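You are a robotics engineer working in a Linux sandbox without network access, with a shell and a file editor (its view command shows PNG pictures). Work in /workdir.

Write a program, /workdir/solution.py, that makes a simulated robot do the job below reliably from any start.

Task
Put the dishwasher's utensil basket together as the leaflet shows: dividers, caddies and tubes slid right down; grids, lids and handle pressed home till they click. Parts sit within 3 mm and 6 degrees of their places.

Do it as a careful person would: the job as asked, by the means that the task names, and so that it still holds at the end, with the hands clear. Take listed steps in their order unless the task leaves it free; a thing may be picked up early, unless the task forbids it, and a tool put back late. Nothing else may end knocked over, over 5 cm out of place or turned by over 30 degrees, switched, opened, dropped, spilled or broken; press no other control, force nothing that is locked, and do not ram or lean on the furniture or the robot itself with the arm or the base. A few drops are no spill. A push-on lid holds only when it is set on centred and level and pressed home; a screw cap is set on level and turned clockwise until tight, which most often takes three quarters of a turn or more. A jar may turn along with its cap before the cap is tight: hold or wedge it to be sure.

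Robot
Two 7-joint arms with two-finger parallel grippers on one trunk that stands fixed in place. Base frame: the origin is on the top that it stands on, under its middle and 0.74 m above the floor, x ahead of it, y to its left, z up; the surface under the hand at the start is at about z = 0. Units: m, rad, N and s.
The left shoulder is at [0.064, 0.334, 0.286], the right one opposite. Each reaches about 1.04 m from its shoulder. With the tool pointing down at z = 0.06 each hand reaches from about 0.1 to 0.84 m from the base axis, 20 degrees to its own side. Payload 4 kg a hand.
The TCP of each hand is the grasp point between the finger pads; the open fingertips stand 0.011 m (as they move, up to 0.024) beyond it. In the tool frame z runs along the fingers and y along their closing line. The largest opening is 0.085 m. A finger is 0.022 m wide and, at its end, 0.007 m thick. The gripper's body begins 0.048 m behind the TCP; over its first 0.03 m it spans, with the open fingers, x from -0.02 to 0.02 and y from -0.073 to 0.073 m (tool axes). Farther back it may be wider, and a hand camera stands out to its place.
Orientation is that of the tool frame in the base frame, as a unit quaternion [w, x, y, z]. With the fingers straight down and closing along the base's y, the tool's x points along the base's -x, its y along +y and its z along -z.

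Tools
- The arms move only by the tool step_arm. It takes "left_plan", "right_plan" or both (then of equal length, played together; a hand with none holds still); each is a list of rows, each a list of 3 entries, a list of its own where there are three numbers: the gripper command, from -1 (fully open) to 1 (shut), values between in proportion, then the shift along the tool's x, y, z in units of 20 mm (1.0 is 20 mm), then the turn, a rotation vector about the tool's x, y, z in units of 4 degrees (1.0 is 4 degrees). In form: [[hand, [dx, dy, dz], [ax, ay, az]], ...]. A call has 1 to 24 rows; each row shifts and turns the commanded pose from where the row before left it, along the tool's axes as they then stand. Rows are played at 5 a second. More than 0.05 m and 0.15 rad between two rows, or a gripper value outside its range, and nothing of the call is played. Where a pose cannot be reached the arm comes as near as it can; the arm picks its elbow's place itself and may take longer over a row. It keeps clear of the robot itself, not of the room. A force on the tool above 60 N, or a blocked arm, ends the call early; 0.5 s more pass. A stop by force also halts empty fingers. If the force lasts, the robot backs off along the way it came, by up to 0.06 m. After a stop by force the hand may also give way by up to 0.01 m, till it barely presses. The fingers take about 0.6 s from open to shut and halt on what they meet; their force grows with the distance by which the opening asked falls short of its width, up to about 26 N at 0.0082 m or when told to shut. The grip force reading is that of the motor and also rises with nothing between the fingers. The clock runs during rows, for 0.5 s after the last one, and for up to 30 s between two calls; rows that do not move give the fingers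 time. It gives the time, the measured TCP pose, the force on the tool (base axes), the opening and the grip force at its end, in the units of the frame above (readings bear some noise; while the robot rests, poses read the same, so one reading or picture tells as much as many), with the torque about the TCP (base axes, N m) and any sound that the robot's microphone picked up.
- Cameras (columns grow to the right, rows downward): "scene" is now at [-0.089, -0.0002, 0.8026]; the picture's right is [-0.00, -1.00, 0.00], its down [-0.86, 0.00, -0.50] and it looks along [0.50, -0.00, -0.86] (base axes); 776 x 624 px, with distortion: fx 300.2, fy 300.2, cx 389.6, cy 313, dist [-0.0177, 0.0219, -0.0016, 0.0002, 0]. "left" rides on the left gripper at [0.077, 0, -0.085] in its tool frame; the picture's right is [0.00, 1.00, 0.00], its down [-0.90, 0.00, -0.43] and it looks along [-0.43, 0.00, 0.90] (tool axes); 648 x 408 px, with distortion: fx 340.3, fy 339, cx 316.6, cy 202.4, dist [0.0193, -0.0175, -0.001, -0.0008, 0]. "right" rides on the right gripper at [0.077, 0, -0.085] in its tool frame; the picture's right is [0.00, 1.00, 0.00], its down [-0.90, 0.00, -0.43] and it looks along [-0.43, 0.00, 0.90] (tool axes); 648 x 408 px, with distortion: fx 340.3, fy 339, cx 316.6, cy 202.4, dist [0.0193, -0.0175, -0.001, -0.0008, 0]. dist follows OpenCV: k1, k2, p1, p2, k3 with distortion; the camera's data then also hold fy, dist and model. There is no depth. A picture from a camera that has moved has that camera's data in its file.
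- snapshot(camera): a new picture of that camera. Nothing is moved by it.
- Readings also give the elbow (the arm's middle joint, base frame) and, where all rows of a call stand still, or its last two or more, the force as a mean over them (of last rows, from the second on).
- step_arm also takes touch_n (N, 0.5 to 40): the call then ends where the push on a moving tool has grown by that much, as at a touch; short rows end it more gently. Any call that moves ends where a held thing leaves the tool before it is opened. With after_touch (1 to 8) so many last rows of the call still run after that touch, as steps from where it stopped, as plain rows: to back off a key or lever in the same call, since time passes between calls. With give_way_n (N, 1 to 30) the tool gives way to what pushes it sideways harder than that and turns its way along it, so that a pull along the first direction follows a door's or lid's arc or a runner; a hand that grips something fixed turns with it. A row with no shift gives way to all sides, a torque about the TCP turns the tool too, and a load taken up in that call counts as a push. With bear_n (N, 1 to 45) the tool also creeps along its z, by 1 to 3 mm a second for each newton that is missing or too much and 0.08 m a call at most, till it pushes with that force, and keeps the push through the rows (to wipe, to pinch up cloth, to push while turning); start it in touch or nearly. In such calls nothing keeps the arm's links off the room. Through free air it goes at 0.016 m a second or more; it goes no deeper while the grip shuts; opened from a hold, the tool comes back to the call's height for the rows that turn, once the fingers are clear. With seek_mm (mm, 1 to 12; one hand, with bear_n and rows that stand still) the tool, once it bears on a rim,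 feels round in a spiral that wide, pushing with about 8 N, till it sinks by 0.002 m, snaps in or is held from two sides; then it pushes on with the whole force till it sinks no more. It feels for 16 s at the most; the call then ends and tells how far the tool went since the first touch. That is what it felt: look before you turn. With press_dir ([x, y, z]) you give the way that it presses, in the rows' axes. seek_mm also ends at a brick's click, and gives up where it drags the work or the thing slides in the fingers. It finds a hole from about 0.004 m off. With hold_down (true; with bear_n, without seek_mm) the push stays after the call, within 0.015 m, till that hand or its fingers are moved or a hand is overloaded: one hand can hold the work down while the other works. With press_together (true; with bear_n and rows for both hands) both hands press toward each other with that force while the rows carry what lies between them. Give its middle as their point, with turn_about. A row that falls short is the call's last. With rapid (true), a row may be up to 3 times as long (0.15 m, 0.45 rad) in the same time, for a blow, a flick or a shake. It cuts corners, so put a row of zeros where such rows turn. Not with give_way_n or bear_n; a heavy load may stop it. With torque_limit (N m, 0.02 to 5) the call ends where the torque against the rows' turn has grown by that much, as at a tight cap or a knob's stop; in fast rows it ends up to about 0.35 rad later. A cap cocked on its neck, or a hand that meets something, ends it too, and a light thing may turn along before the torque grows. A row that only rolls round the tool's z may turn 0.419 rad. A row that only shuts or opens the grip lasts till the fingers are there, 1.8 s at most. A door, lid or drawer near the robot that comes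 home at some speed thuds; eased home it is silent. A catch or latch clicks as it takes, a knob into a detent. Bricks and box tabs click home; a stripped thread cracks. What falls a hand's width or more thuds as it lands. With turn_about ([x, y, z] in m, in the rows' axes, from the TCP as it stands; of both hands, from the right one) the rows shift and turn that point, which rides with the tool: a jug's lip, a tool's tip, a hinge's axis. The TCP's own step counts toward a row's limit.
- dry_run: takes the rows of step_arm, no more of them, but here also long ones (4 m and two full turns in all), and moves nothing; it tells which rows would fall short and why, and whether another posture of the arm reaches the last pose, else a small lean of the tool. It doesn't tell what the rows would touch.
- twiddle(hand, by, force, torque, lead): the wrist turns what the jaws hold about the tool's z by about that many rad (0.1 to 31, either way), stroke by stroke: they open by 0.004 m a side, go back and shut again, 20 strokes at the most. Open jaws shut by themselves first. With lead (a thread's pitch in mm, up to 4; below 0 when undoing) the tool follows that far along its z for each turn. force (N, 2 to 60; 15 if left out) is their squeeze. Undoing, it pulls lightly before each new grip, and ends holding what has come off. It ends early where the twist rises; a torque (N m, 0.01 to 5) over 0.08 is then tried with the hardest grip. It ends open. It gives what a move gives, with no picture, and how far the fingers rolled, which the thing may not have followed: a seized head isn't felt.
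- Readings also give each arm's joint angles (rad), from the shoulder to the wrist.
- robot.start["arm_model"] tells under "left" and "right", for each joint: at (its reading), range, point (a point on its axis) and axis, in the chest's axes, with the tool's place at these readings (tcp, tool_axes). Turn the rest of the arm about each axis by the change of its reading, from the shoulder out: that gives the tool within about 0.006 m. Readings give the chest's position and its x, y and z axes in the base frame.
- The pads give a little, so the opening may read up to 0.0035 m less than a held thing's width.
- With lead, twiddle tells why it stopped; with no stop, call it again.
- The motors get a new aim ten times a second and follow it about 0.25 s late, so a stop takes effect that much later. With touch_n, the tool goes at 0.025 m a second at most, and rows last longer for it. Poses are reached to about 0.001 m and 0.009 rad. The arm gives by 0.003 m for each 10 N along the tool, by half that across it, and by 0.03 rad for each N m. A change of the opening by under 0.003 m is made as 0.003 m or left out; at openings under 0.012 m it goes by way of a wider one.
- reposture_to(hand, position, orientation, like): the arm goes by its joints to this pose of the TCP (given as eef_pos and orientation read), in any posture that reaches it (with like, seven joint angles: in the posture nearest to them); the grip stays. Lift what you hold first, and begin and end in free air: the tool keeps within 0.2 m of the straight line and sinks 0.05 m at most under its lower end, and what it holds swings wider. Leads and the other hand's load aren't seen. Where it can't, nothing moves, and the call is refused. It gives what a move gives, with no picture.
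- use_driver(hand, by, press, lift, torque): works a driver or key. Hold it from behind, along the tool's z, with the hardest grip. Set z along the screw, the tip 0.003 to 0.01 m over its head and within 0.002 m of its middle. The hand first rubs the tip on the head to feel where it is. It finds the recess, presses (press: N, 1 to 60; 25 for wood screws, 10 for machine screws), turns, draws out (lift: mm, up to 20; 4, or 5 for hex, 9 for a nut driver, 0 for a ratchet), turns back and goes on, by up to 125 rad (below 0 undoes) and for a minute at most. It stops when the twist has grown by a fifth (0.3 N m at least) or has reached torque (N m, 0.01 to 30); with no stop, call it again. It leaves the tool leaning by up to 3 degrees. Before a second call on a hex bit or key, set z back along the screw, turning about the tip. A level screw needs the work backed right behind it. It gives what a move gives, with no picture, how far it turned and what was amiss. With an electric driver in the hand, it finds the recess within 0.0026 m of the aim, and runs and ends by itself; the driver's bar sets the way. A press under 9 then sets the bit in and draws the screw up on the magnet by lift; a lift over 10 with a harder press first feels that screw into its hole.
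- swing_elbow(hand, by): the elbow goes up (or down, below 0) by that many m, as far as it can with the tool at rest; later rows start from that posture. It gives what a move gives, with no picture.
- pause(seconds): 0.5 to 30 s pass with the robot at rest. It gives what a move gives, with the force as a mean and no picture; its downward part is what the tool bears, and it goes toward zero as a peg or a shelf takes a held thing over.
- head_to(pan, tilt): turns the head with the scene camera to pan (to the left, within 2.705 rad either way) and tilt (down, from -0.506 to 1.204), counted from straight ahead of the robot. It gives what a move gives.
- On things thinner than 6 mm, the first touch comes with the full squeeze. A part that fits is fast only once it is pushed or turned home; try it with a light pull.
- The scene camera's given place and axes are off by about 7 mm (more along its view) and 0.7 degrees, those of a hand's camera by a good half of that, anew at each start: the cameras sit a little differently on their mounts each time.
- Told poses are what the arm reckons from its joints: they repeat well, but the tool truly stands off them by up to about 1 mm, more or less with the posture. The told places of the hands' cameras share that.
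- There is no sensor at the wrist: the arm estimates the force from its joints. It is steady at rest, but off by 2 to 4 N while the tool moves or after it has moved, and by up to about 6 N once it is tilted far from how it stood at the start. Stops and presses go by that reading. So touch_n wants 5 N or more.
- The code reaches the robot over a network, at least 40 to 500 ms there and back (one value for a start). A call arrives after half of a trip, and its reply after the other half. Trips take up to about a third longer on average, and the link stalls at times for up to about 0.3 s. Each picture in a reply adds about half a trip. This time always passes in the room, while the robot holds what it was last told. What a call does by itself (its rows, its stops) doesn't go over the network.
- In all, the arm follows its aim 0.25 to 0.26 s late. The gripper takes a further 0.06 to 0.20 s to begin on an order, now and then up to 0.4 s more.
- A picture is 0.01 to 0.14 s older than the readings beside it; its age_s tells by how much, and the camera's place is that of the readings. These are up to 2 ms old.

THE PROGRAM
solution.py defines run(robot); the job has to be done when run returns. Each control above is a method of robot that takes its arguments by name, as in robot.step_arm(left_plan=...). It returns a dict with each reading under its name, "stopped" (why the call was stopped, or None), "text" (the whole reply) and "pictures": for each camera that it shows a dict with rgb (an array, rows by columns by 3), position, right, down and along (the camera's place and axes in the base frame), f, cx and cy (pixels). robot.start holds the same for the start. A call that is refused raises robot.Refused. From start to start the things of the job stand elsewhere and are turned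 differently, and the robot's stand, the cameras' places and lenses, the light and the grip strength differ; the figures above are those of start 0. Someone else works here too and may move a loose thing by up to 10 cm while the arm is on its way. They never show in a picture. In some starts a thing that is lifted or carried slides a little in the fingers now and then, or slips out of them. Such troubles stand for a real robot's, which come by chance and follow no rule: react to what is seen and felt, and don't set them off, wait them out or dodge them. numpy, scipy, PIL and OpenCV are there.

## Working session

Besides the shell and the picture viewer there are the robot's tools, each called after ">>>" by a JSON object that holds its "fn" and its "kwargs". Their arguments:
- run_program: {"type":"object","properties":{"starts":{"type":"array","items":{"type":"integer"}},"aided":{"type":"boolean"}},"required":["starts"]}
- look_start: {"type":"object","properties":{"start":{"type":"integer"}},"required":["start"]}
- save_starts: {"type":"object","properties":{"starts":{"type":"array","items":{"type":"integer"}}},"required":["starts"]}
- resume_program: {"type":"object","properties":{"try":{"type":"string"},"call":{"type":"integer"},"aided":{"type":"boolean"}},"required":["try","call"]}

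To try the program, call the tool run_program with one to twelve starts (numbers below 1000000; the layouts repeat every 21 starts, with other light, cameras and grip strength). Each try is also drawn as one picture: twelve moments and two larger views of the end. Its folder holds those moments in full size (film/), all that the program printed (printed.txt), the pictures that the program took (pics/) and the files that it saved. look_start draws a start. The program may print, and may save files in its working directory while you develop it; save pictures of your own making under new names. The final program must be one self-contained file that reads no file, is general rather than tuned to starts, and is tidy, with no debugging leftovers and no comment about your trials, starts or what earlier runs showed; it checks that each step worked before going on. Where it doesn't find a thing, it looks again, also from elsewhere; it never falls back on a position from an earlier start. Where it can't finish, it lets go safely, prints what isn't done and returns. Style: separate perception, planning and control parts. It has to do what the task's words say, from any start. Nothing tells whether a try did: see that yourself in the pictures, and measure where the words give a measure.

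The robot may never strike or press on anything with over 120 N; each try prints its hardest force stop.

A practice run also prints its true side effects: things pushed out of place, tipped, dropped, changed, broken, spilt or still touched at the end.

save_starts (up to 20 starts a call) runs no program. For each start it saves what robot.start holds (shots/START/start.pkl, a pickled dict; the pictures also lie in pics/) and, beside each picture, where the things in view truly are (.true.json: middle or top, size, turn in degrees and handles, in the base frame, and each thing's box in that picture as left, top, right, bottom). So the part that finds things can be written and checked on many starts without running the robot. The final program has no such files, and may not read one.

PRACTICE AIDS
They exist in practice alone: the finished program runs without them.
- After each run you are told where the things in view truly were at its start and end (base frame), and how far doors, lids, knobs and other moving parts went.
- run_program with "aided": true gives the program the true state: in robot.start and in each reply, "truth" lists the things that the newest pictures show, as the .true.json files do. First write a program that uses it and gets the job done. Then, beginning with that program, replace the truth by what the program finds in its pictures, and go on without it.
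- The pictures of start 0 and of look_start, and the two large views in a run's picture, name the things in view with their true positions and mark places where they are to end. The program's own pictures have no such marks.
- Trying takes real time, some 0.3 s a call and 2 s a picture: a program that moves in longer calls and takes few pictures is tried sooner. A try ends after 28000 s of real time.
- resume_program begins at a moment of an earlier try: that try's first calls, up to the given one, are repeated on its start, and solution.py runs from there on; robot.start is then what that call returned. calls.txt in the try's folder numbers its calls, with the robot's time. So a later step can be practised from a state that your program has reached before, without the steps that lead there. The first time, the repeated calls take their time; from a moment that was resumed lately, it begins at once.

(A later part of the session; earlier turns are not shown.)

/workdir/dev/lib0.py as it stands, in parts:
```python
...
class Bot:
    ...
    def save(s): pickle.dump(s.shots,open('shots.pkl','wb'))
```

>>> {"fn": "run_program", "kwargs": {"starts": [0], "aided": true}}

```text
start 0: the program ran to its end; ended at 20 s after 21 calls; force stops 0; side effects: none; picture: runs/003_start0/film.png
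truly, at the start (base frame, m): utensil basket middle [0.424, 0.058, 0.05], turned -107.0 degrees; basket divider middle [0.413, 0.401, 0.052], turned -99.0 degrees; side caddy middle [0.273, 0.426, 0.039], turned -96.0 degrees; chopstick tube middle [0.456, -0.24, 0.044], turned -180.0 degrees; basket divider middle [0.401, 0.327, 0.052], turned -99.0 degrees; side caddy middle [0.285, 0.279, 0.039], turned 145.0 degrees; chopstick tube middle [0.456, -0.32, 0.044], turned -180.0 degrees; caddy lid middle [0.36, -0.28, 0.017], turned -90.0 degrees; fork grid middle [0.245, -0.202, 0.017], turned -90.0 degrees; spoon grid middle [0.245, -0.28, 0.017], turned -90.0 degrees; caddy lid middle [0.36, -0.358, 0.017], turned -90.0 degrees; fork grid middle [0.245, -0.358, 0.017], turned -90.0 degrees; spoon grid middle [0.37, -0.202, 0.017], turned -90.0 degrees; basket handle middle [0.388, 0.252, 0.082], turned -99.0 degrees; grid tray middle [0.34, -0.28, 0.006], turned -90.0 degrees; utensil basket leaflet middle [0.64, 0.035, 0.133], turned -90.0 degrees
truly, at the end (base frame, m): utensil basket middle [0.424, 0.058, 0.05], turned -107.0 degrees; basket divider middle [0.413, 0.401, 0.052], turned -99.0 degrees; side caddy middle [0.273, 0.426, 0.039], turned -96.0 degrees; chopstick tube middle [0.456, -0.24, 0.044], turned -180.0 degrees; basket divider middle [0.401, 0.327, 0.052], turned -99.0 degrees; side caddy middle [0.285, 0.279, 0.039], turned 145.0 degrees; chopstick tube middle [0.456, -0.32, 0.044], turned -180.0 degrees; caddy lid middle [0.36, -0.28, 0.017], turned -90.0 degrees; fork grid middle [0.245, -0.202, 0.017], turned -90.0 degrees; spoon grid middle [0.245, -0.28, 0.017], turned -90.0 degrees; caddy lid middle [0.36, -0.358, 0.017], turned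 -90.0 degrees; fork grid middle [0.245, -0.358, 0.017], turned -90.0 degrees; spoon grid middle [0.37, -0.202, 0.017], turned -90.0 degrees; basket handle middle [0.388, 0.252, 0.082], turned -99.0 degrees; utensil basket leaflet middle [0.64, 0.035, 0.133], turned -90.0 degrees; divider tray middle [0.342, 0.337, 0.012], turned -99.0 degrees
 goto [0.455 0.035 0.339] err [ 0.2 -0.1 -0.2] [-0.04  0.08  0.23] [0.88, 0.251, 0.115, 1.522, 0.236, 1.127, 2.292] t 1.4 [-2.7, -0.2, -0.8] []
taken
dict_keys(['stopped', 'text', 'taken', 'truth', 'pictures'])
time_s: 1.4
left_eef_pos: [0.455, 0.0349, 0.3388]
left_orientation: [0.173, -0.002, 0.985, 0.0]
left_ft_force: [-2.7, -0.2, -0.8]
left_moment: [0.05, -0.45, 0.09]
left_opening: 0.0851
left_gripper_force: 0.1
left_joint angles: [0.88, 0.251, 0.115, 1.522, 0.236, 1.127, 2.292]
left_elbow: [0.1312, 0.252, 0.6931]
right_eef_pos: [0.4102, -0.4397, 0.2762]
right_orientation: [0.0, 0.0, 1.0, 0.0]
right_ft_force: [0.0, -0.2, 0.2]
right_moment: [0.08, -0.02, 0.03]
right_opening: 0.0851
right_gripper_force: 0.0
right_joint angles: [0.73, 0.429, 1.464, 1.796, -0.443, 1.323, -2.302]
right_elbow: [0.2029, -0.217, 0.6661]
left joints allow a turn about the tool's z of: [0.873, -6.283]
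chest position: [0.0, -0.0, 0.2857]
chest axes: [[1.0, 0.0, 0.0], [0.0, 1.0, 0.0], [0.0, 0.0, 1.0]]
head pan, tilt: [-0.002, 1.044]
left goto [0.583 0.135 0.263] err [-0.1  0.2  0.2] [ 0.14 -0.13 -0.08] [0.644, 0.34, 0.213, 1.74, 0.274, 0.611, 2.494] t 3.6 [-0.5, -0.5, 1.6] []
left goto [0.583 0.035 0.263] err [ 0.5 -1.   0.5] [ 0.   -0.02  0.  ] [0.806, 0.461, 0.201, 1.548, 0.326, 0.74, 2.299] t 5.2 [-1.0, 0.6, -1.9] []
left goto [ 0.583 -0.065  0.263] err [-0.2  0.1  0.8] [-0.14 -0.02  0.08] [0.935, 0.611, 0.211, 1.288, 0.309, 0.895, 2.206] t 6.8 [-0.7, 0.3, 1.0] []
left goto [ 0.539 -0.065  0.166] err [-0.5  0.2 -0.4] [ 0.11 -0.18  0.02] [0.979, 0.672, 0.222, 1.478, 0.279, 0.719, 2.131] t 8.4 [-0.9, -1.1, 0.4] []
left goto [0.539 0.035 0.166] err [0.4 0.5 0.2] [-0.06  0.29 -0.25] [0.824, 0.536, 0.19, 1.731, 0.316, 0.562, 2.227] t 10.1 [-0.1, -1.3, 0.0] []
left goto [0.539 0.135 0.166] err [-0.4  0.1 -0.1] [-0.14 -0.29  0.09] [0.644, 0.429, 0.185, 1.932, 0.314, 0.412, 2.384] t 11.7 [-0.7, 1.1, 1.1] []
left goto [0.42 0.06 0.3 ] err [ 0.8  0.1 -0.1] [ 0.34 -0.11  0.  ] [0.653, 0.351, 0.016, 1.449, 0.0, 1.344, 2.505] t 13.6 [-1.4, -0.2, 0.2] []
left goto [0.455 0.049 0.19 ] err [-0.3 -0.4  0.7] [-0.62  0.33  0.18] [0.52, 0.834, -0.056, 1.052, -0.084, 1.676, 2.882] t 15.3 [0.2, -0.5, 1.6] []
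left goto [0.424 0.058 0.178] err [-0.2  0.3 -0. ] [ 0.03  0.23 -0.14] [0.632, 0.476, -0.01, 1.677, 0.003, 0.991, 2.798] t 17.1 [-1.1, -0.9, 0.7] []
left goto [0.347 0.074 0.138] err [-0.  -0.1 -0.3] [ 0.31 -0.06 -0.18] [1.67, 0.358, 0.867, 2.436, 0.614, 0.031, 1.934] t 19.4 [-2.7, 0.0, -0.6] []
```

```bash
cd /workdir; ls -R runs/003_start0; cat runs/003_start0/calls.txt | head -30; head -c 1500 runs/003_start0/printed.txt; grep -n "^\['" runs/003_start0/printed.txt
cat > dev/mont.py <<'E'
import sys,pickle,numpy as np
from PIL import Image
# mont.py run idxs scale cols out
sh=pickle.load(open(sys.argv[1]+'/shots.pkl','rb'))
idx=eval(sys.argv[2]); sc=float(sys.argv[3]); cols=int(sys.argv[4])
ims=[Image.fromarray(sh[i]['rgb']) for i in idx]
ims=[im.rotate(180) if sh[i]['cam']!='scene' else im for im,i in zip(ims,idx)]
ims=[im.resize((int(im.width*sc),int(im.height*sc)),Image.BICUBIC) for im in ims]
w=max(i.width for i in ims);h=max(i.height for i in ims)
W=Image.new('RGB',(w*cols,h*((len(ims)+cols-1)//cols)))
for i,im in enumerate(ims): W.paste(im,((i%cols)*w,(i//cols)*h))
W.save(sys.argv[5])
E
python3 dev/mont.py runs/003_start0 "[0]" 2.2 1 view/a.png; python3 dev/mont.py runs/003_start0 "[1,3,6,4]" 1.4 2 view/b.png;  python3 dev/mont.py runs/003_start0 "[7,8,9,5]" 1.4 2 view/c.png
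```

```text
runs/003_start0:
calls.txt
film
film.png
pics
printed.txt
shots.pkl
solution.py

runs/003_start0/film:
00_0s.png
01_0s.png
02_5s.png
03_5s.png
04_5s.png
05_10s.png
06_10s.png
07_15s.png
08_15s.png
09_15s.png
10_20s.png
11_20s.png

runs/003_start0/pics:
000_left.json
000_left.png
000_right.json
000_right.png
000_scene.json
000_scene.png
002_left.json
002_left.png
004_left.json
004_left.png
007_left.json
007_left.png
009_left.json
009_left.png
011_left.json
011_left.png
013_left.json
013_left.png
016_left.json
016_left.png
020_left.json
020_left.png
022_left.json
022_left.png
024_left.json
024_left.png
1 1.4 s step_arm
2 1.6 s snapshot
3 3.6 s step_arm
4 3.8 s snapshot
5 5.2 s step_arm
6 5.4 s snapshot
7 6.8 s step_arm
8 7.0 s snapshot
9 8.4 s step_arm
10 8.6 s snapshot
11 10.1 s step_arm
12 10.3 s snapshot
13 11.7 s step_arm
14 11.9 s snapshot
15 13.6 s step_arm
16 15.3 s step_arm
17 15.5 s snapshot
18 17.1 s step_arm
19 17.3 s snapshot
20 19.4 s step_arm
21 19.6 s snapshot
[{'name': 'utensil basket', 'centre': [0.424, 0.058, 0.05], 'size': [0.218, 0.097, 0.1], 'yaw': -107.0, 'tilt': 0, 'foot_top_z': [0.0, 0.1]}, {'name': 'basket divider', 'centre': [0.413, 0.401, 0.052], 'size': [0.003, 0.083, 0.096], 'yaw': -99.0, 'tilt': 0, 'foot_top_z': [0.004, 0.1]}, {'name': 'side caddy', 'centre': [0.273, 0.426, 0.039], 'size': [0.057, 0.056, 0.07], 'yaw': -96.0, 'tilt': 0, 'foot_top_z': [0.004, 0.074]}, {'name': 'chopstick tube', 'centre': [0.456, -0.24, 0.044], 'size': [0.031, 0.024, 0.08], 'yaw': -180.0, 'tilt': 0, 'foot_top_z': [0.004, 0.084]}, {'name': 'basket divider', 'centre': [0.401, 0.327, 0.052], 'size': [0.003, 0.083, 0.096], 'yaw': -99.0, 'tilt': 0, 'foot_top_z': [0.004, 0.1]}, {'name': 'side caddy', 'centre': [0.285, 0.279, 0.039], 'size': [0.057, 0.056,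 0.07], 'yaw': 145.0, 'tilt': 0, 'foot_top_z': [0.004, 0.074]}, {'name': 'chopstick tube', 'centre': [0.456, -0.32, 0.044], 'size': [0.031, 0.024, 0.08], 'yaw': -180.0, 'tilt': 0, 'foot_top_z': [0.004, 0.084]}, {'name': 'caddy lid', 'centre': [0.36, -0.28, 0.017], 'size': [0.05, 0.056, 0.026], 'yaw': -90.0, 'tilt': 0, 'foot_top_z': [0.004, 0.03]}, {'name': 'fork grid', 'centre': [0.245, -0.202, 0.017], 'size': [0.047, 0.09, 0.026], 'yaw': -90.0, 'tilt': 0, 'foot_top_z': [0.004, 0.03]}, {'name': 'spoon grid', 'centre': [0.245, -0.28, 0.017], 'size': [0.047, 0.09, 0.026], 'yaw': -90.0, 'tilt': 0, 'foot_top_z': [0.004, 0.03]}, {'name': 'caddy lid', 'centre': [0.36, -0.358, 0.017], 'size': [0.05,2:['Refused', 'start']
```

View /workdir/view/a.png

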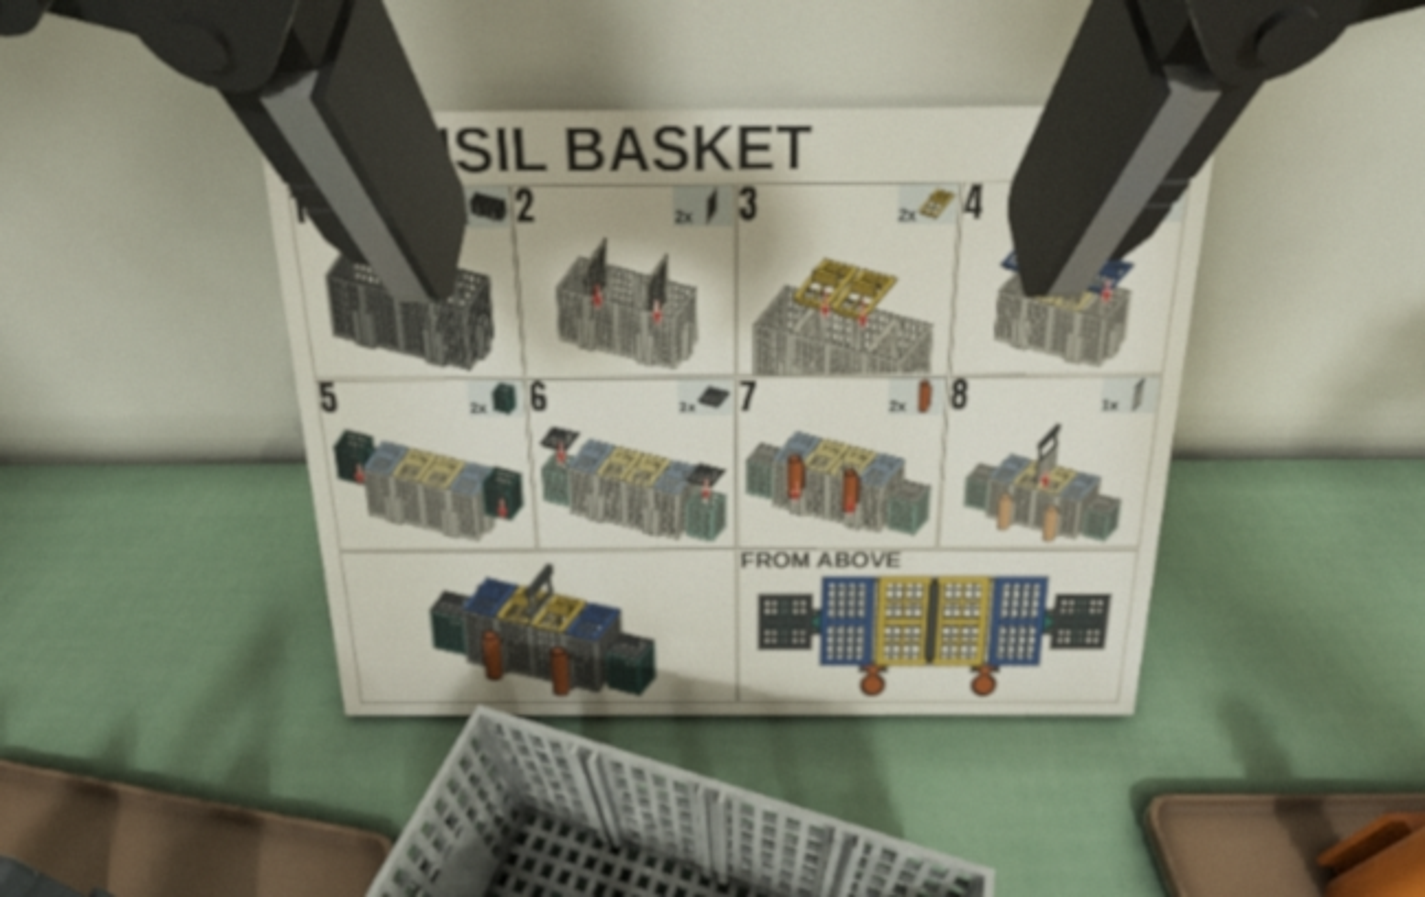

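View /workdir/view/b.png

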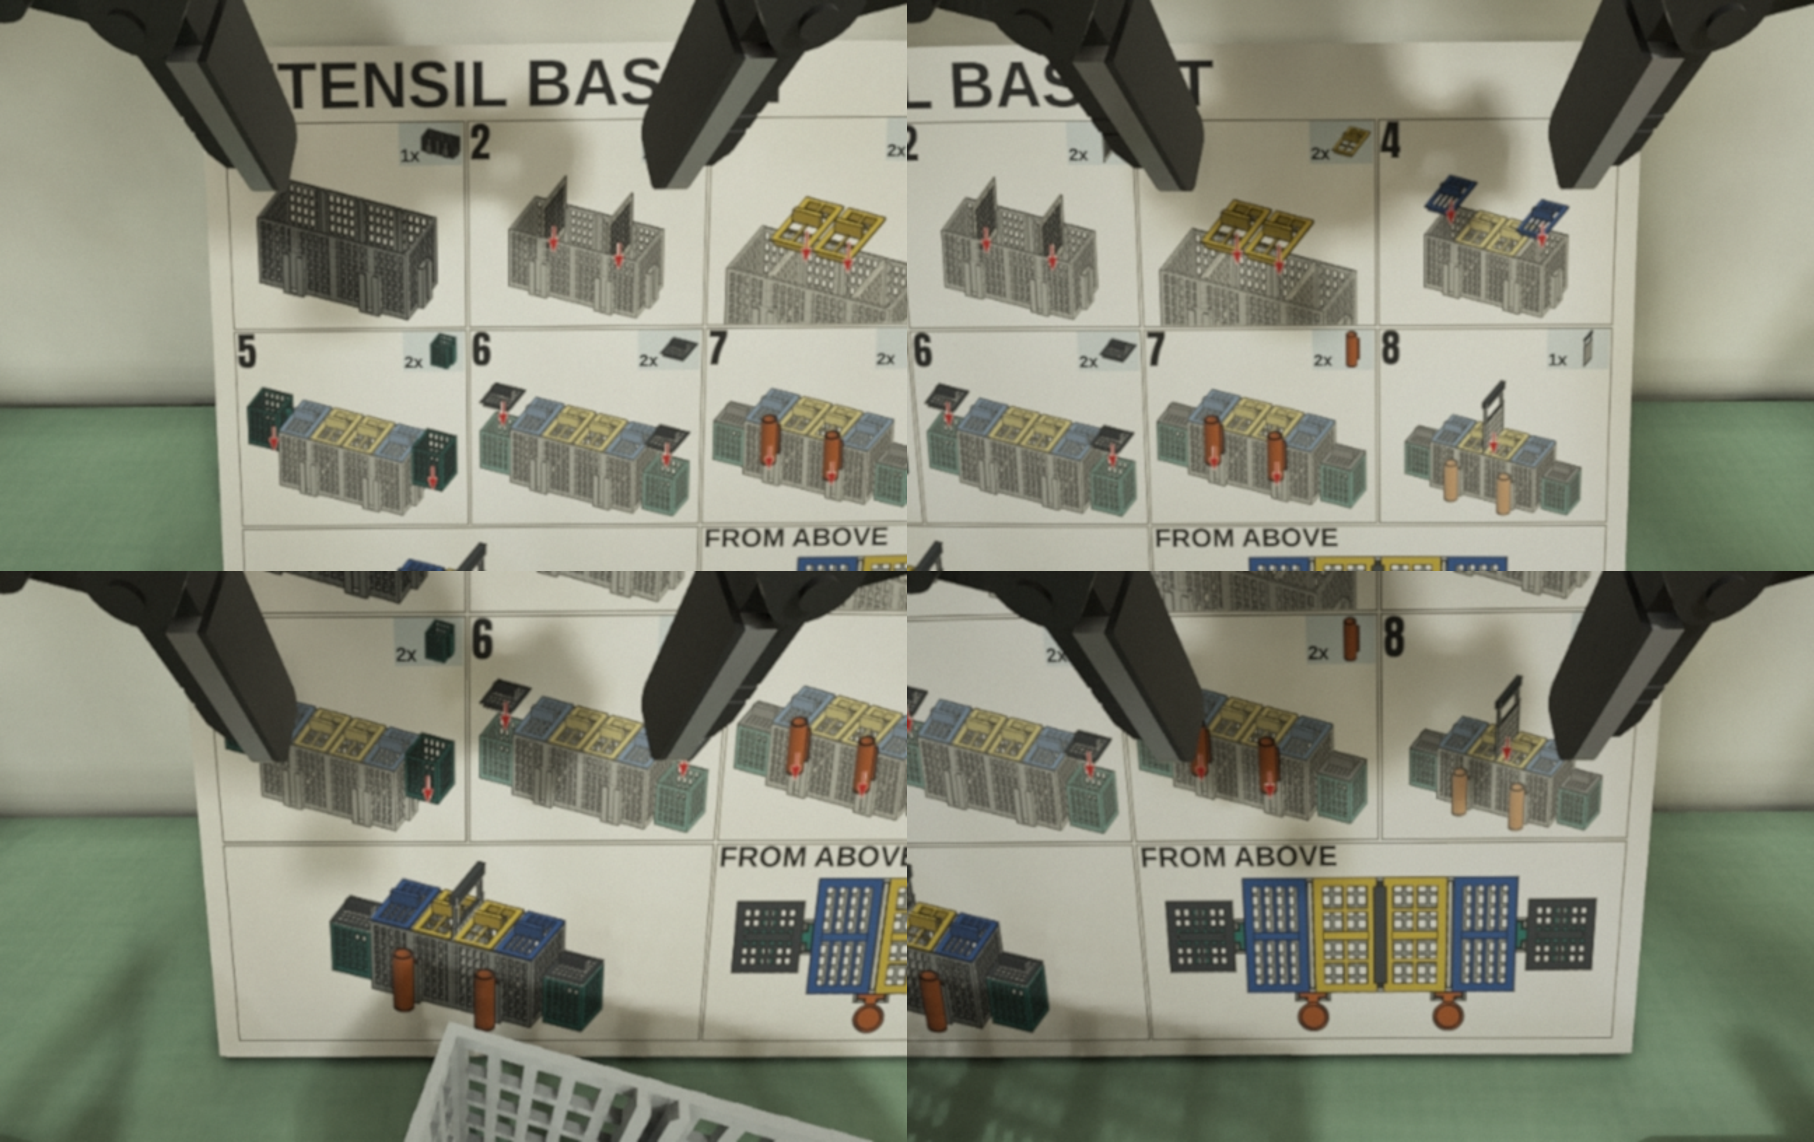

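View /workdir/view/c.png

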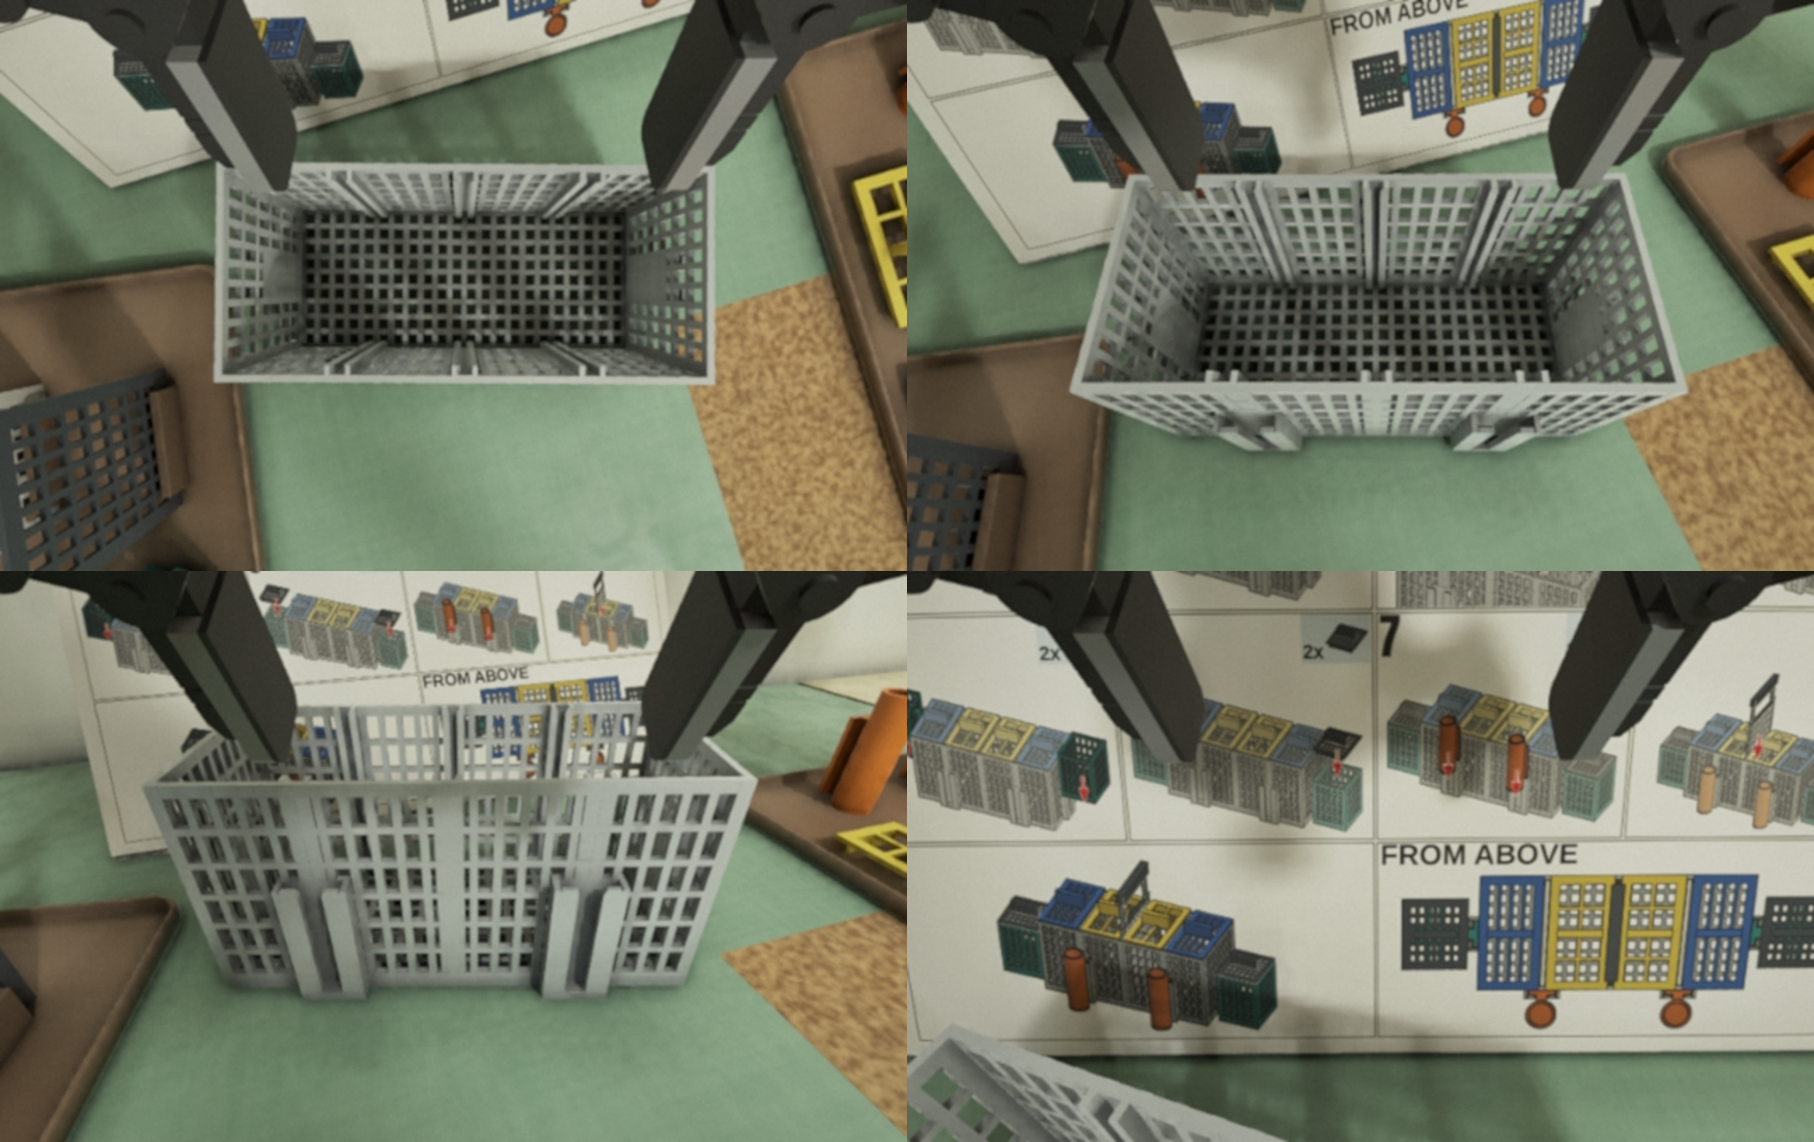

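View /workdir/runs/003_start0/film.png

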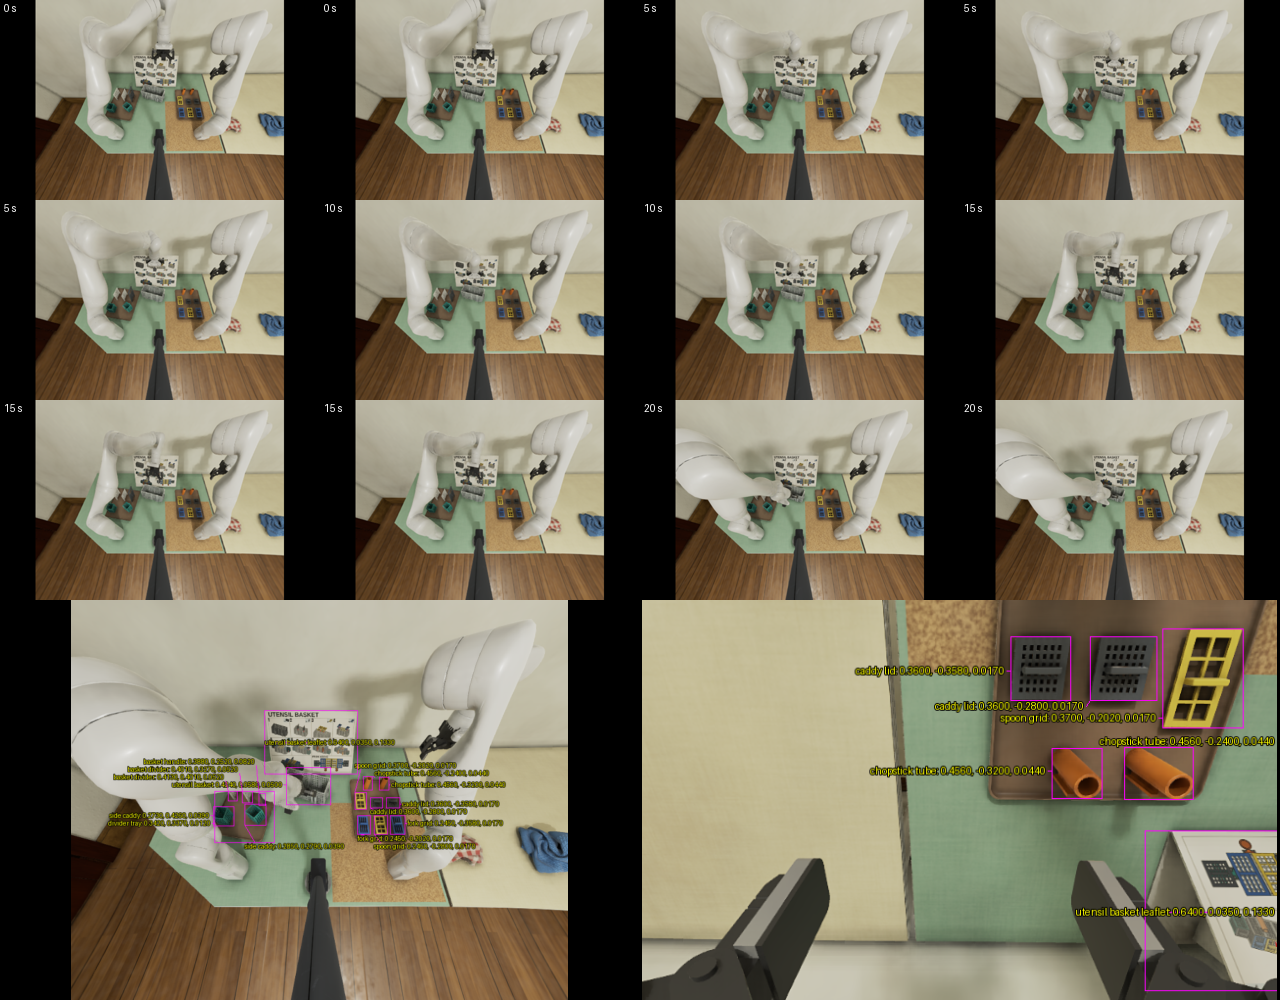

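```bash
cd /workdir; cat > dev/lib0.py <<'E'
import numpy as np, pickle, time
from scipy.spatial.transform import Rotation as Rot
def quatR(q): return Rot.from_quat([q[1],q[2],q[3],q[0]]).as_matrix()
def Rquat(R):
    q=Rot.from_matrix(R).as_quat(); return [float(v) for v in (q[3],q[0],q[1],q[2])]
def rv2R(v): return Rot.from_rotvec(v).as_matrix()
def R2rv(R): return Rot.from_matrix(R).as_rotvec()
def Rz(a): return rv2R([0,0,a])
def Ry(a): return rv2R([0,a,0])
def Rx(a): return rv2R([a,0,0])
DOWN=np.diag([-1.,1,-1])
CAMP=np.array([0.077,0,-0.085]); CAMA=np.array([-0.43,0,0.903])
D=np.radians
class Kin:
    def __init__(s,m,chest):
        s.q0=np.array(m['at']); s.P=np.array(m['point'])+chest; s.A=np.array(m['axis']); s.A/=np.linalg.norm(s.A,axis=1)[:,None]
        s.tcp=np.array(m['tcp'])+chest; s.R0=np.array(m['tool_axes']).T; s.rng=np.array(m['range'])
        u,_,v=np.linalg.svd(s.R0); s.R0=u@v
    def fk(s,q):
        R=np.eye(3);t=np.zeros(3);P=[];A=[]
        for i in range(7):
            P.append(R@s.P[i]+t);A.append(R@s.A[i])
            Ri=rv2R(s.A[i]*(q[i]-s.q0[i]))
            t=t+R@(s.P[i]-Ri@s.P[i]);R=R@Ri
        return R@s.tcp+t,R@s.R0,np.array(P),np.array(A)
    def ik(s,p,R,q):
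        q=np.array(q,float)
        for it in range(200):
            pp,RR,P,A=s.fk(q)
            e=np.r_[p-pp,R2rv(R@RR.T)*0.3,-q[2]*0.3]
            J=np.vstack([np.cross(A,pp-P).T,A.T*0.3,np.eye(7)[2]*0.3])
            dq=np.linalg.solve(J.T@J+1e-4*np.eye(7),J.T@e)
            q+=dq*min(1,0.3/np.abs(dq).max())
            if np.abs(dq).max()<1e-4: break
        q[6]=(q[6]+np.pi)%(2*np.pi)-np.pi
        return q
class Bot:
    def __init__(s,robot):
        s.r=robot; s.last=robot.start; s.grip={'left':-1,'right':-1}; s.shots=[]
        s.kin={h:Kin(robot.start['arm_model'][h],np.array(robot.start['chest position'])) for h in s.grip}
    def pose(s,h): return np.array(s.last[h+'_eef_pos']),quatR(s.last[h+'_orientation'])
    def q(s,h): return np.array(s.last[h+'_joint angles'])
    def report(s,h,p,R):
        p1,R1=s.pose(h)
        print(len(s.shots),h,np.round(p,3),'err',np.round((p1-p)*1000,1),np.round(np.degrees(R2rv(R1@R.T)),1),np.round(s.q(h),2),'t',s.last['time_s'],s.last[h+'_ft_force'])
    def posture(s,h,p,R):
        q=s.kin[h].ik(np.array(p),R,[0,0.4,0,1.5,0,1.2,0])
        s.last=s.r.reposture_to(hand=h,position=[float(v) for v in p],orientation=Rquat(R),like=[float(v) for v in np.clip(q,-3.05,3.05)])
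        s.report(h,np.array(p),R)
    def goto(s,h,p,R,grip=None,step=0.04,turn=0.13,quiet=False,**kw):
        if grip is not None: s.grip[h]=grip
        p0,R0=s.pose(h); p=np.array(p,float)
        q0=s.q(h); q1=s.kin[h].ik(p,R,q0)
        rel=R0.T@R
        tw=2*np.arctan2(*Rot.from_matrix(rel).as_quat()[[2,3]])
        sw=R2rv(rel@Rz(-tw))
        sg=1 if h=='left' else -1
        tw=(tw+np.pi)%(2*np.pi)-np.pi
        want=(q1[6]-q0[6])*sg
        tw+=2*np.pi*np.round((want-tw)/(2*np.pi))
        n=int(max(1,np.ceil(np.linalg.norm(p-p0)/step),np.ceil(np.hypot(np.linalg.norm(sw),tw)/turn)))
        rows=[]
        Rs=[R0@rv2R(sw*i/n)@Rz(tw*i/n) for i in range(n+1)]
        for i in range(n):
            rows.append([s.grip[h],[float(v) for v in Rs[i].T@(p-p0)/n/0.02],[float(v) for v in R2rv(Rs[i].T@Rs[i+1])/D(4)]])
        for i in range(0,n,24):
            s.last=s.r.step_arm(**{h+'_plan':rows[i:i+24]},**kw)
            if s.last['stopped']: print('STOP',s.last['stopped']); break
        if not quiet: s.report(h,p,R)
    def look(s,h,target,dist,yaw,tilt=0,name='',zmin=0.115,via=0):
        """target appears in the upper, finger-free half"""
        R=Rz(D(yaw))@Ry(-D(tilt))@DOWN
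        ray=R@Ry(-D(14))@np.array([0,0,1.])
        p=np.array(target)-ray*dist-R@CAMP
        if p[2]<zmin: p=p-ray*(zmin-p[2])/-ray[2]
        if via:
            p0,R0=s.pose(h)
            if p0[2]<via: s.goto(h,[p0[0],p0[1],via],R0,quiet=True)
            s.goto(h,[p[0],p[1],max(via,p[2])],R,quiet=True)
        s.goto(h,p,R)
        return s.snap(h,name)
    def snap(s,h,name=''):
        r=s.r.snapshot(camera=h)
        pic=r['pictures'][h]
        d=dict(pic); d['name']=name; d['cam']=h; d['truth']=r.get('truth')
        for k in ('eef_pos','orientation','opening','joint angles'):
            if h!='scene': d[k]=s.last[h+'_'+k]
        s.shots.append(d)
        return r
    def save(s): pickle.dump(s.shots,open('shots.pkl','wb'))
E
cat dev/lib0.py > solution.py; cat >> solution.py <<'E'
def run(robot):
    b=Bot(robot)
    try: explore(b)
    finally: b.save()
def explore(b):
    b.posture('right',[0.36,-0.33,0.25],Rz(D(-60))@DOWN)
    b.posture('left',[0.42,0.06,0.25],Rz(D(0))@DOWN)
    C=np.array([0.424,0.058,0.0]); ex=Rz(D(-107))[:,0]; ey=Rz(D(-107))[:,1]; ez=np.array([0,0,1.])
    L='left'
    # basket
    for yaw in (-17,73,163,253):
        b.look(L,C+ez*0.1,0.17,yaw,0,'basket',zmin=0.14)
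    b.look(L,C+ez*0.1-ex*0.11,0.1,253,0,'b_end',zmin=0.125)
    b.look(L,C+ez*0.05-ex*0.11,0.1,253,25,'b_end',zmin=0.125)
    b.look(L,C+ez*0.06-ex*0.125,0.1,163,-10,'b_end',zmin=0.125)
    b.look(L,C+ez*0.06+ex*0.125,0.1,163,-10,'b_end',zmin=0.125)
    b.look(L,C+ez*0.05+ex*0.11,0.1,73,25,'b_end',zmin=0.125)
    for k in (-0.053,0.053):
        b.look(L,C+ez*0.06+ex*k-ey*0.055,0.1,-17,-8,'b_rail',zmin=0.125)
        b.look(L,C+ez*0.06+ex*k-ey*0.055,0.1,-17,15,'b_rail',zmin=0.125)
        b.look(L,C+ez*0.09+ex*k+ey*0.045,0.1,-17,15,'b_slot',zmin=0.125)
    b.look(L,C+ez*0.09+ey*0.045,0.1,-17,15,'b_slot',zmin=0.125)
    b.look(L,C+ez*0.09+ey*0.04,0.1,-17,-14,'b_slot',zmin=0.125)
    # caddies
    c=np.array([0.285,0.279,0.05])
    b.look(L,c,0.2,55,-14,'caddy',zmin=0.2,via=0.22)
    b.look(L,c,0.14,55,20,'caddy',zmin=0.11,via=0.22)
    b.look(L,c,0.14,100,20,'caddy',zmin=0.19,via=0.22)
    b.look(L,c,0.14,235,20,'caddy',zmin=0.12,via=0.22)
    b.look(L,c,0.14,325,20,'caddy',zmin=0.11,via=0.22)
    c=np.array([0.273,0.426,0.05])
    b.look(L,c,0.14,264,-14,'caddy',zmin=0.1,via=0.22)
    b.look(L,c,0.14,264,25,'caddy',zmin=0.1)
    b.look(L,c,0.14,310,25,'caddy',zmin=0.1)
    b.look(L,c,0.14,354,25,'caddy',zmin=0.1)
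    # dividers
    b.look(L,[0.413,0.401,0.05],0.17,261,35,'divider',zmin=0.11,via=0.22)
    b.look(L,[0.405,0.35,0.08],0.24,261,10,'divider',zmin=0.2,via=0.22)
    b.look(L,[0.405,0.33,0.08],0.24,171,0,'divider',zmin=0.2,via=0.22)
    b.look(L,[0.388,0.252,0.1],0.2,81,35,'handle',zmin=0.19,via=0.22)
    b.look(L,[0.388,0.252,0.1],0.2,40,30,'handle',zmin=0.19,via=0.22)
    b.look(L,[0.388,0.252,0.16],0.1,40,-14,'handle',zmin=0.19,via=0.22)
    b.look(L,[0.388,0.252,0.1],0.2,-5,30,'handle',zmin=0.19,via=0.22)
    b.goto(L,[0.35,0.35,0.3],Rz(D(60))@DOWN)
    H='right'
    b.look(H,[0.33,-0.28,0.02],0.3,-30,-10,'tray')
    b.look(H,[0.33,-0.28,0.02],0.3,-120,-10,'tray')
    b.look(H,[0.33,-0.28,0.02],0.3,-210,-10,'tray')
    for yaw,t in ((-180,-14),(-180,25),(-135,25),(-90,25),(-20,20)):
        b.look(H,[0.456,-0.24,0.06],0.13,yaw,t,'tube',zmin=0.11)
    for c,n in (([0.36,-0.28,0.015],'lid'),([0.245,-0.28,0.015],'spoon'),([0.245,-0.202,0.015],'fork')):
        b.look(H,c,0.13,-90,-14,n,zmin=0.05,via=0.12)
        b.look(H,c,0.13,-90,35,n,zmin=0.055)
        b.look(H,c,0.13,0,35,n,zmin=0.055)
E
```

```text
(no output)
```

>>> {"fn": "run_program", "kwargs": {"starts": [0], "aided": true}}

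```text
start 0: the program ran to its end; ended at 229 s after 144 calls; force stops 0; side effects: none; picture: runs/004_start0/film.png
truly, at the start (base frame, m): utensil basket middle [0.424, 0.058, 0.05], turned -107.0 degrees; basket divider middle [0.413, 0.401, 0.052], turned -99.0 degrees; side caddy middle [0.273, 0.426, 0.039], turned -96.0 degrees; chopstick tube middle [0.456, -0.24, 0.044], turned -180.0 degrees; basket divider middle [0.401, 0.327, 0.052], turned -99.0 degrees; side caddy middle [0.285, 0.279, 0.039], turned 145.0 degrees; chopstick tube middle [0.456, -0.32, 0.044], turned -180.0 degrees; caddy lid middle [0.36, -0.28, 0.017], turned -90.0 degrees; fork grid middle [0.245, -0.202, 0.017], turned -90.0 degrees; spoon grid middle [0.245, -0.28, 0.017], turned -90.0 degrees; caddy lid middle [0.36, -0.358, 0.017], turned -90.0 degrees; fork grid middle [0.245, -0.358, 0.017], turned -90.0 degrees; spoon grid middle [0.37, -0.202, 0.017], turned -90.0 degrees; basket handle middle [0.388, 0.252, 0.082], turned -99.0 degrees; grid tray middle [0.34, -0.28, 0.006], turned -90.0 degrees; utensil basket leaflet middle [0.64, 0.035, 0.133], turned -90.0 degrees
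truly, at the end (base frame, m): utensil basket middle [0.424, 0.058, 0.05], turned -107.0 degrees; basket divider middle [0.417, 0.416, 0.052], turned -96.0 degrees; chopstick tube middle [0.456, -0.24, 0.044], turned -180.0 degrees; basket divider middle [0.41, 0.342, 0.052], turned -96.0 degrees; side caddy middle [0.297, 0.286, 0.039], turned 149.0 degrees; chopstick tube middle [0.456, -0.32, 0.044], turned -180.0 degrees; caddy lid middle [0.36, -0.28, 0.017], turned -90.0 degrees; fork grid middle [0.245, -0.202, 0.017], turned -90.0 degrees; spoon grid middle [0.245, -0.28, 0.017], turned -90.0 degrees; caddy lid middle [0.36, -0.358, 0.017], turned -90.0 degrees; fork grid middle [0.245, -0.358, 0.017], turned -90.0 degrees; spoon grid middle [0.37, -0.202, 0.017], turned -90.0 degrees; basket handle middle [0.402, 0.265, 0.082], turned -96.0 degrees; grid tray middle [0.34, -0.28, 0.006], turned -90.0 degrees; divider tray middle [0.35, 0.347, 0.012], turned -96.0 degrees; checked napkin middle [0.13, -0.619, 0.017], its own corners [[0.077, -0.616, 0.025], [0.139, -0.707, 0.003], [0.106, -0.661, 0.032], [0.07, -0.508, 0.003]], 19% lying open
0.1]
33 left [0.35 0.35 0.3 ] err [ 0.6 -0.8  0.1] [0.1 0.1 0.2] [-2.2  -0.89 -0.99  1.88 -0.73  1.78 -2.94] t 174.2 [-1.7, -1.2, 0.1]
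33 right [ 0.365 -0.3    0.222] err [0.8 0.4 0.6] [ 0.2 -0.1  0.1] [ 0.06  0.21  0.07  1.94 -0.11  1.15  2.68] t 175.9 [-0.3, -1.5, 0.6]
34 right [ 0.31  -0.315  0.222] err [-0.8  0.5 -0.7] [-0.1  0.  -0. ] [ 0.04 -0.09  0.17  2.26 -0.18  0.91  1.29] t 179.4 [0.6, 0.1, 0.8]
35 right [ 0.295 -0.26   0.222] err [-0.  -0.5  0.3] [ 0.2 -0.2  0.1] [ 0.01 -0.12 -0.4   2.27  0.12  0.87 -1.  ] t 183.0 [1.7, 0.1, 0.2]
36 right [ 0.402 -0.24   0.11 ] err [-0.4  0.2 -0.7] [-0.1  0.6 -0. ] [ 0.08  0.34 -0.3   2.31  0.58  0.34 -0.88] t 185.0 [0.8, -2.1, 0.8]
37 right [ 0.432 -0.24   0.117] err [0.2 0.3 0.9] [ 0.1 -0.2  0.1] [-0.12  0.77 -0.5   1.57  0.21  1.3  -0.42] t 187.3 [-1.4, -1.2, 0.0]
38 right [ 0.439 -0.257  0.117] err [-0.  -0.3  0.3] [-0.4 -0.1 -0.1] [-0.02  0.78 -0.6   1.61  0.54  1.35  0.  ] t 189.6 [-2.3, 2.7, -1.4]
39 right [ 0.456 -0.264  0.117] err [-0.5  0.2 -0.5] [0.2 0.1 0.2] [ 0.    0.72 -0.71  1.82  0.86  1.22  0.44] t 192.0 [-0.8, 0.5, -0.4]
40 right [ 0.483 -0.25   0.114] err [0.7 0.2 0.8] [ 0.  -0.  -0.1] [-0.35  0.66 -0.99  2.12  1.28  0.83  1.31] t 194.9 [0.0, 0.7, 0.0]
41 right [ 0.36  -0.334  0.05 ] err [-0.3  0.2  0.7] [0.  0.1 0. ] [-0.91  0.76 -0.93  2.27  0.76  0.51  1.  ] t 200.4 [-2.2, 1.8, 0.2]
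42 right [ 0.36  -0.294  0.075] err [ 0.5 -0.6 -0.7] [ 0.  -0.4 -0.3] [ 0.25  0.73 -0.52  2.11  0.91  1.1   0.11] t 202.8 [-0.8, 2.0, -2.3]
43 right [ 0.374 -0.28   0.075] err [-4.6 -5.2 -0.5] [  3.3   7.7 -34.1] [-0.21  0.82 -1.15  2.53  1.6   1.18  0.34] t 206.3 [-0.3, -0.1, 0.8]
44 right [ 0.245 -0.334  0.05 ] err [ 1.1 -0.1 51.9] [0.  0.2 0. ] [-1.38  0.8  -1.52  2.53  0.89  0.74  0.74] t 211.6 [-0.8, 1.4, 3.5]
45 right [ 0.245 -0.294  0.075] err [  2.2 -40.5  27.2] [47.7  0.6 -0.3] [-1.34  0.79 -1.52  2.53  0.89  0.76  0.7 ] t 212.8 [-1.1, 1.3, 0.7]
46 right [ 0.259 -0.28   0.075] err [-12.6 -68.8  11.7] [-31.9 -22.8 164.6] [-1.15  0.66 -0.98  2.36  0.4   0.71 -0.25] t 217.4 [-1.1, -0.5, 0.7]
47 right [ 0.245 -0.256  0.05 ] err [ 2.8 -3.2 69.1] [ 0.2  1.9 -3.2] [-1.09  0.66 -1.54  2.53  0.77  0.64  0.46] t 223.1 [-0.2, 0.0, 1.0]
48 right [ 0.245 -0.216  0.075] err [ 0.3 -0.4  0.2] [-0.1  0.1 -0.2] [ 0.4   0.86 -0.89  2.17  0.83  1.26 -0.35] t 225.6 [0.3, -0.6, -2.0]
49 right [ 0.259 -0.202  0.075] err [-5.4 -3.4 -0.3] [  2.7   7.9 -37.6] [ 0.35  1.15 -1.49  2.53  1.23  1.63 -0.32] t 229.1 [-0.5, 0.2, 3.4]
```

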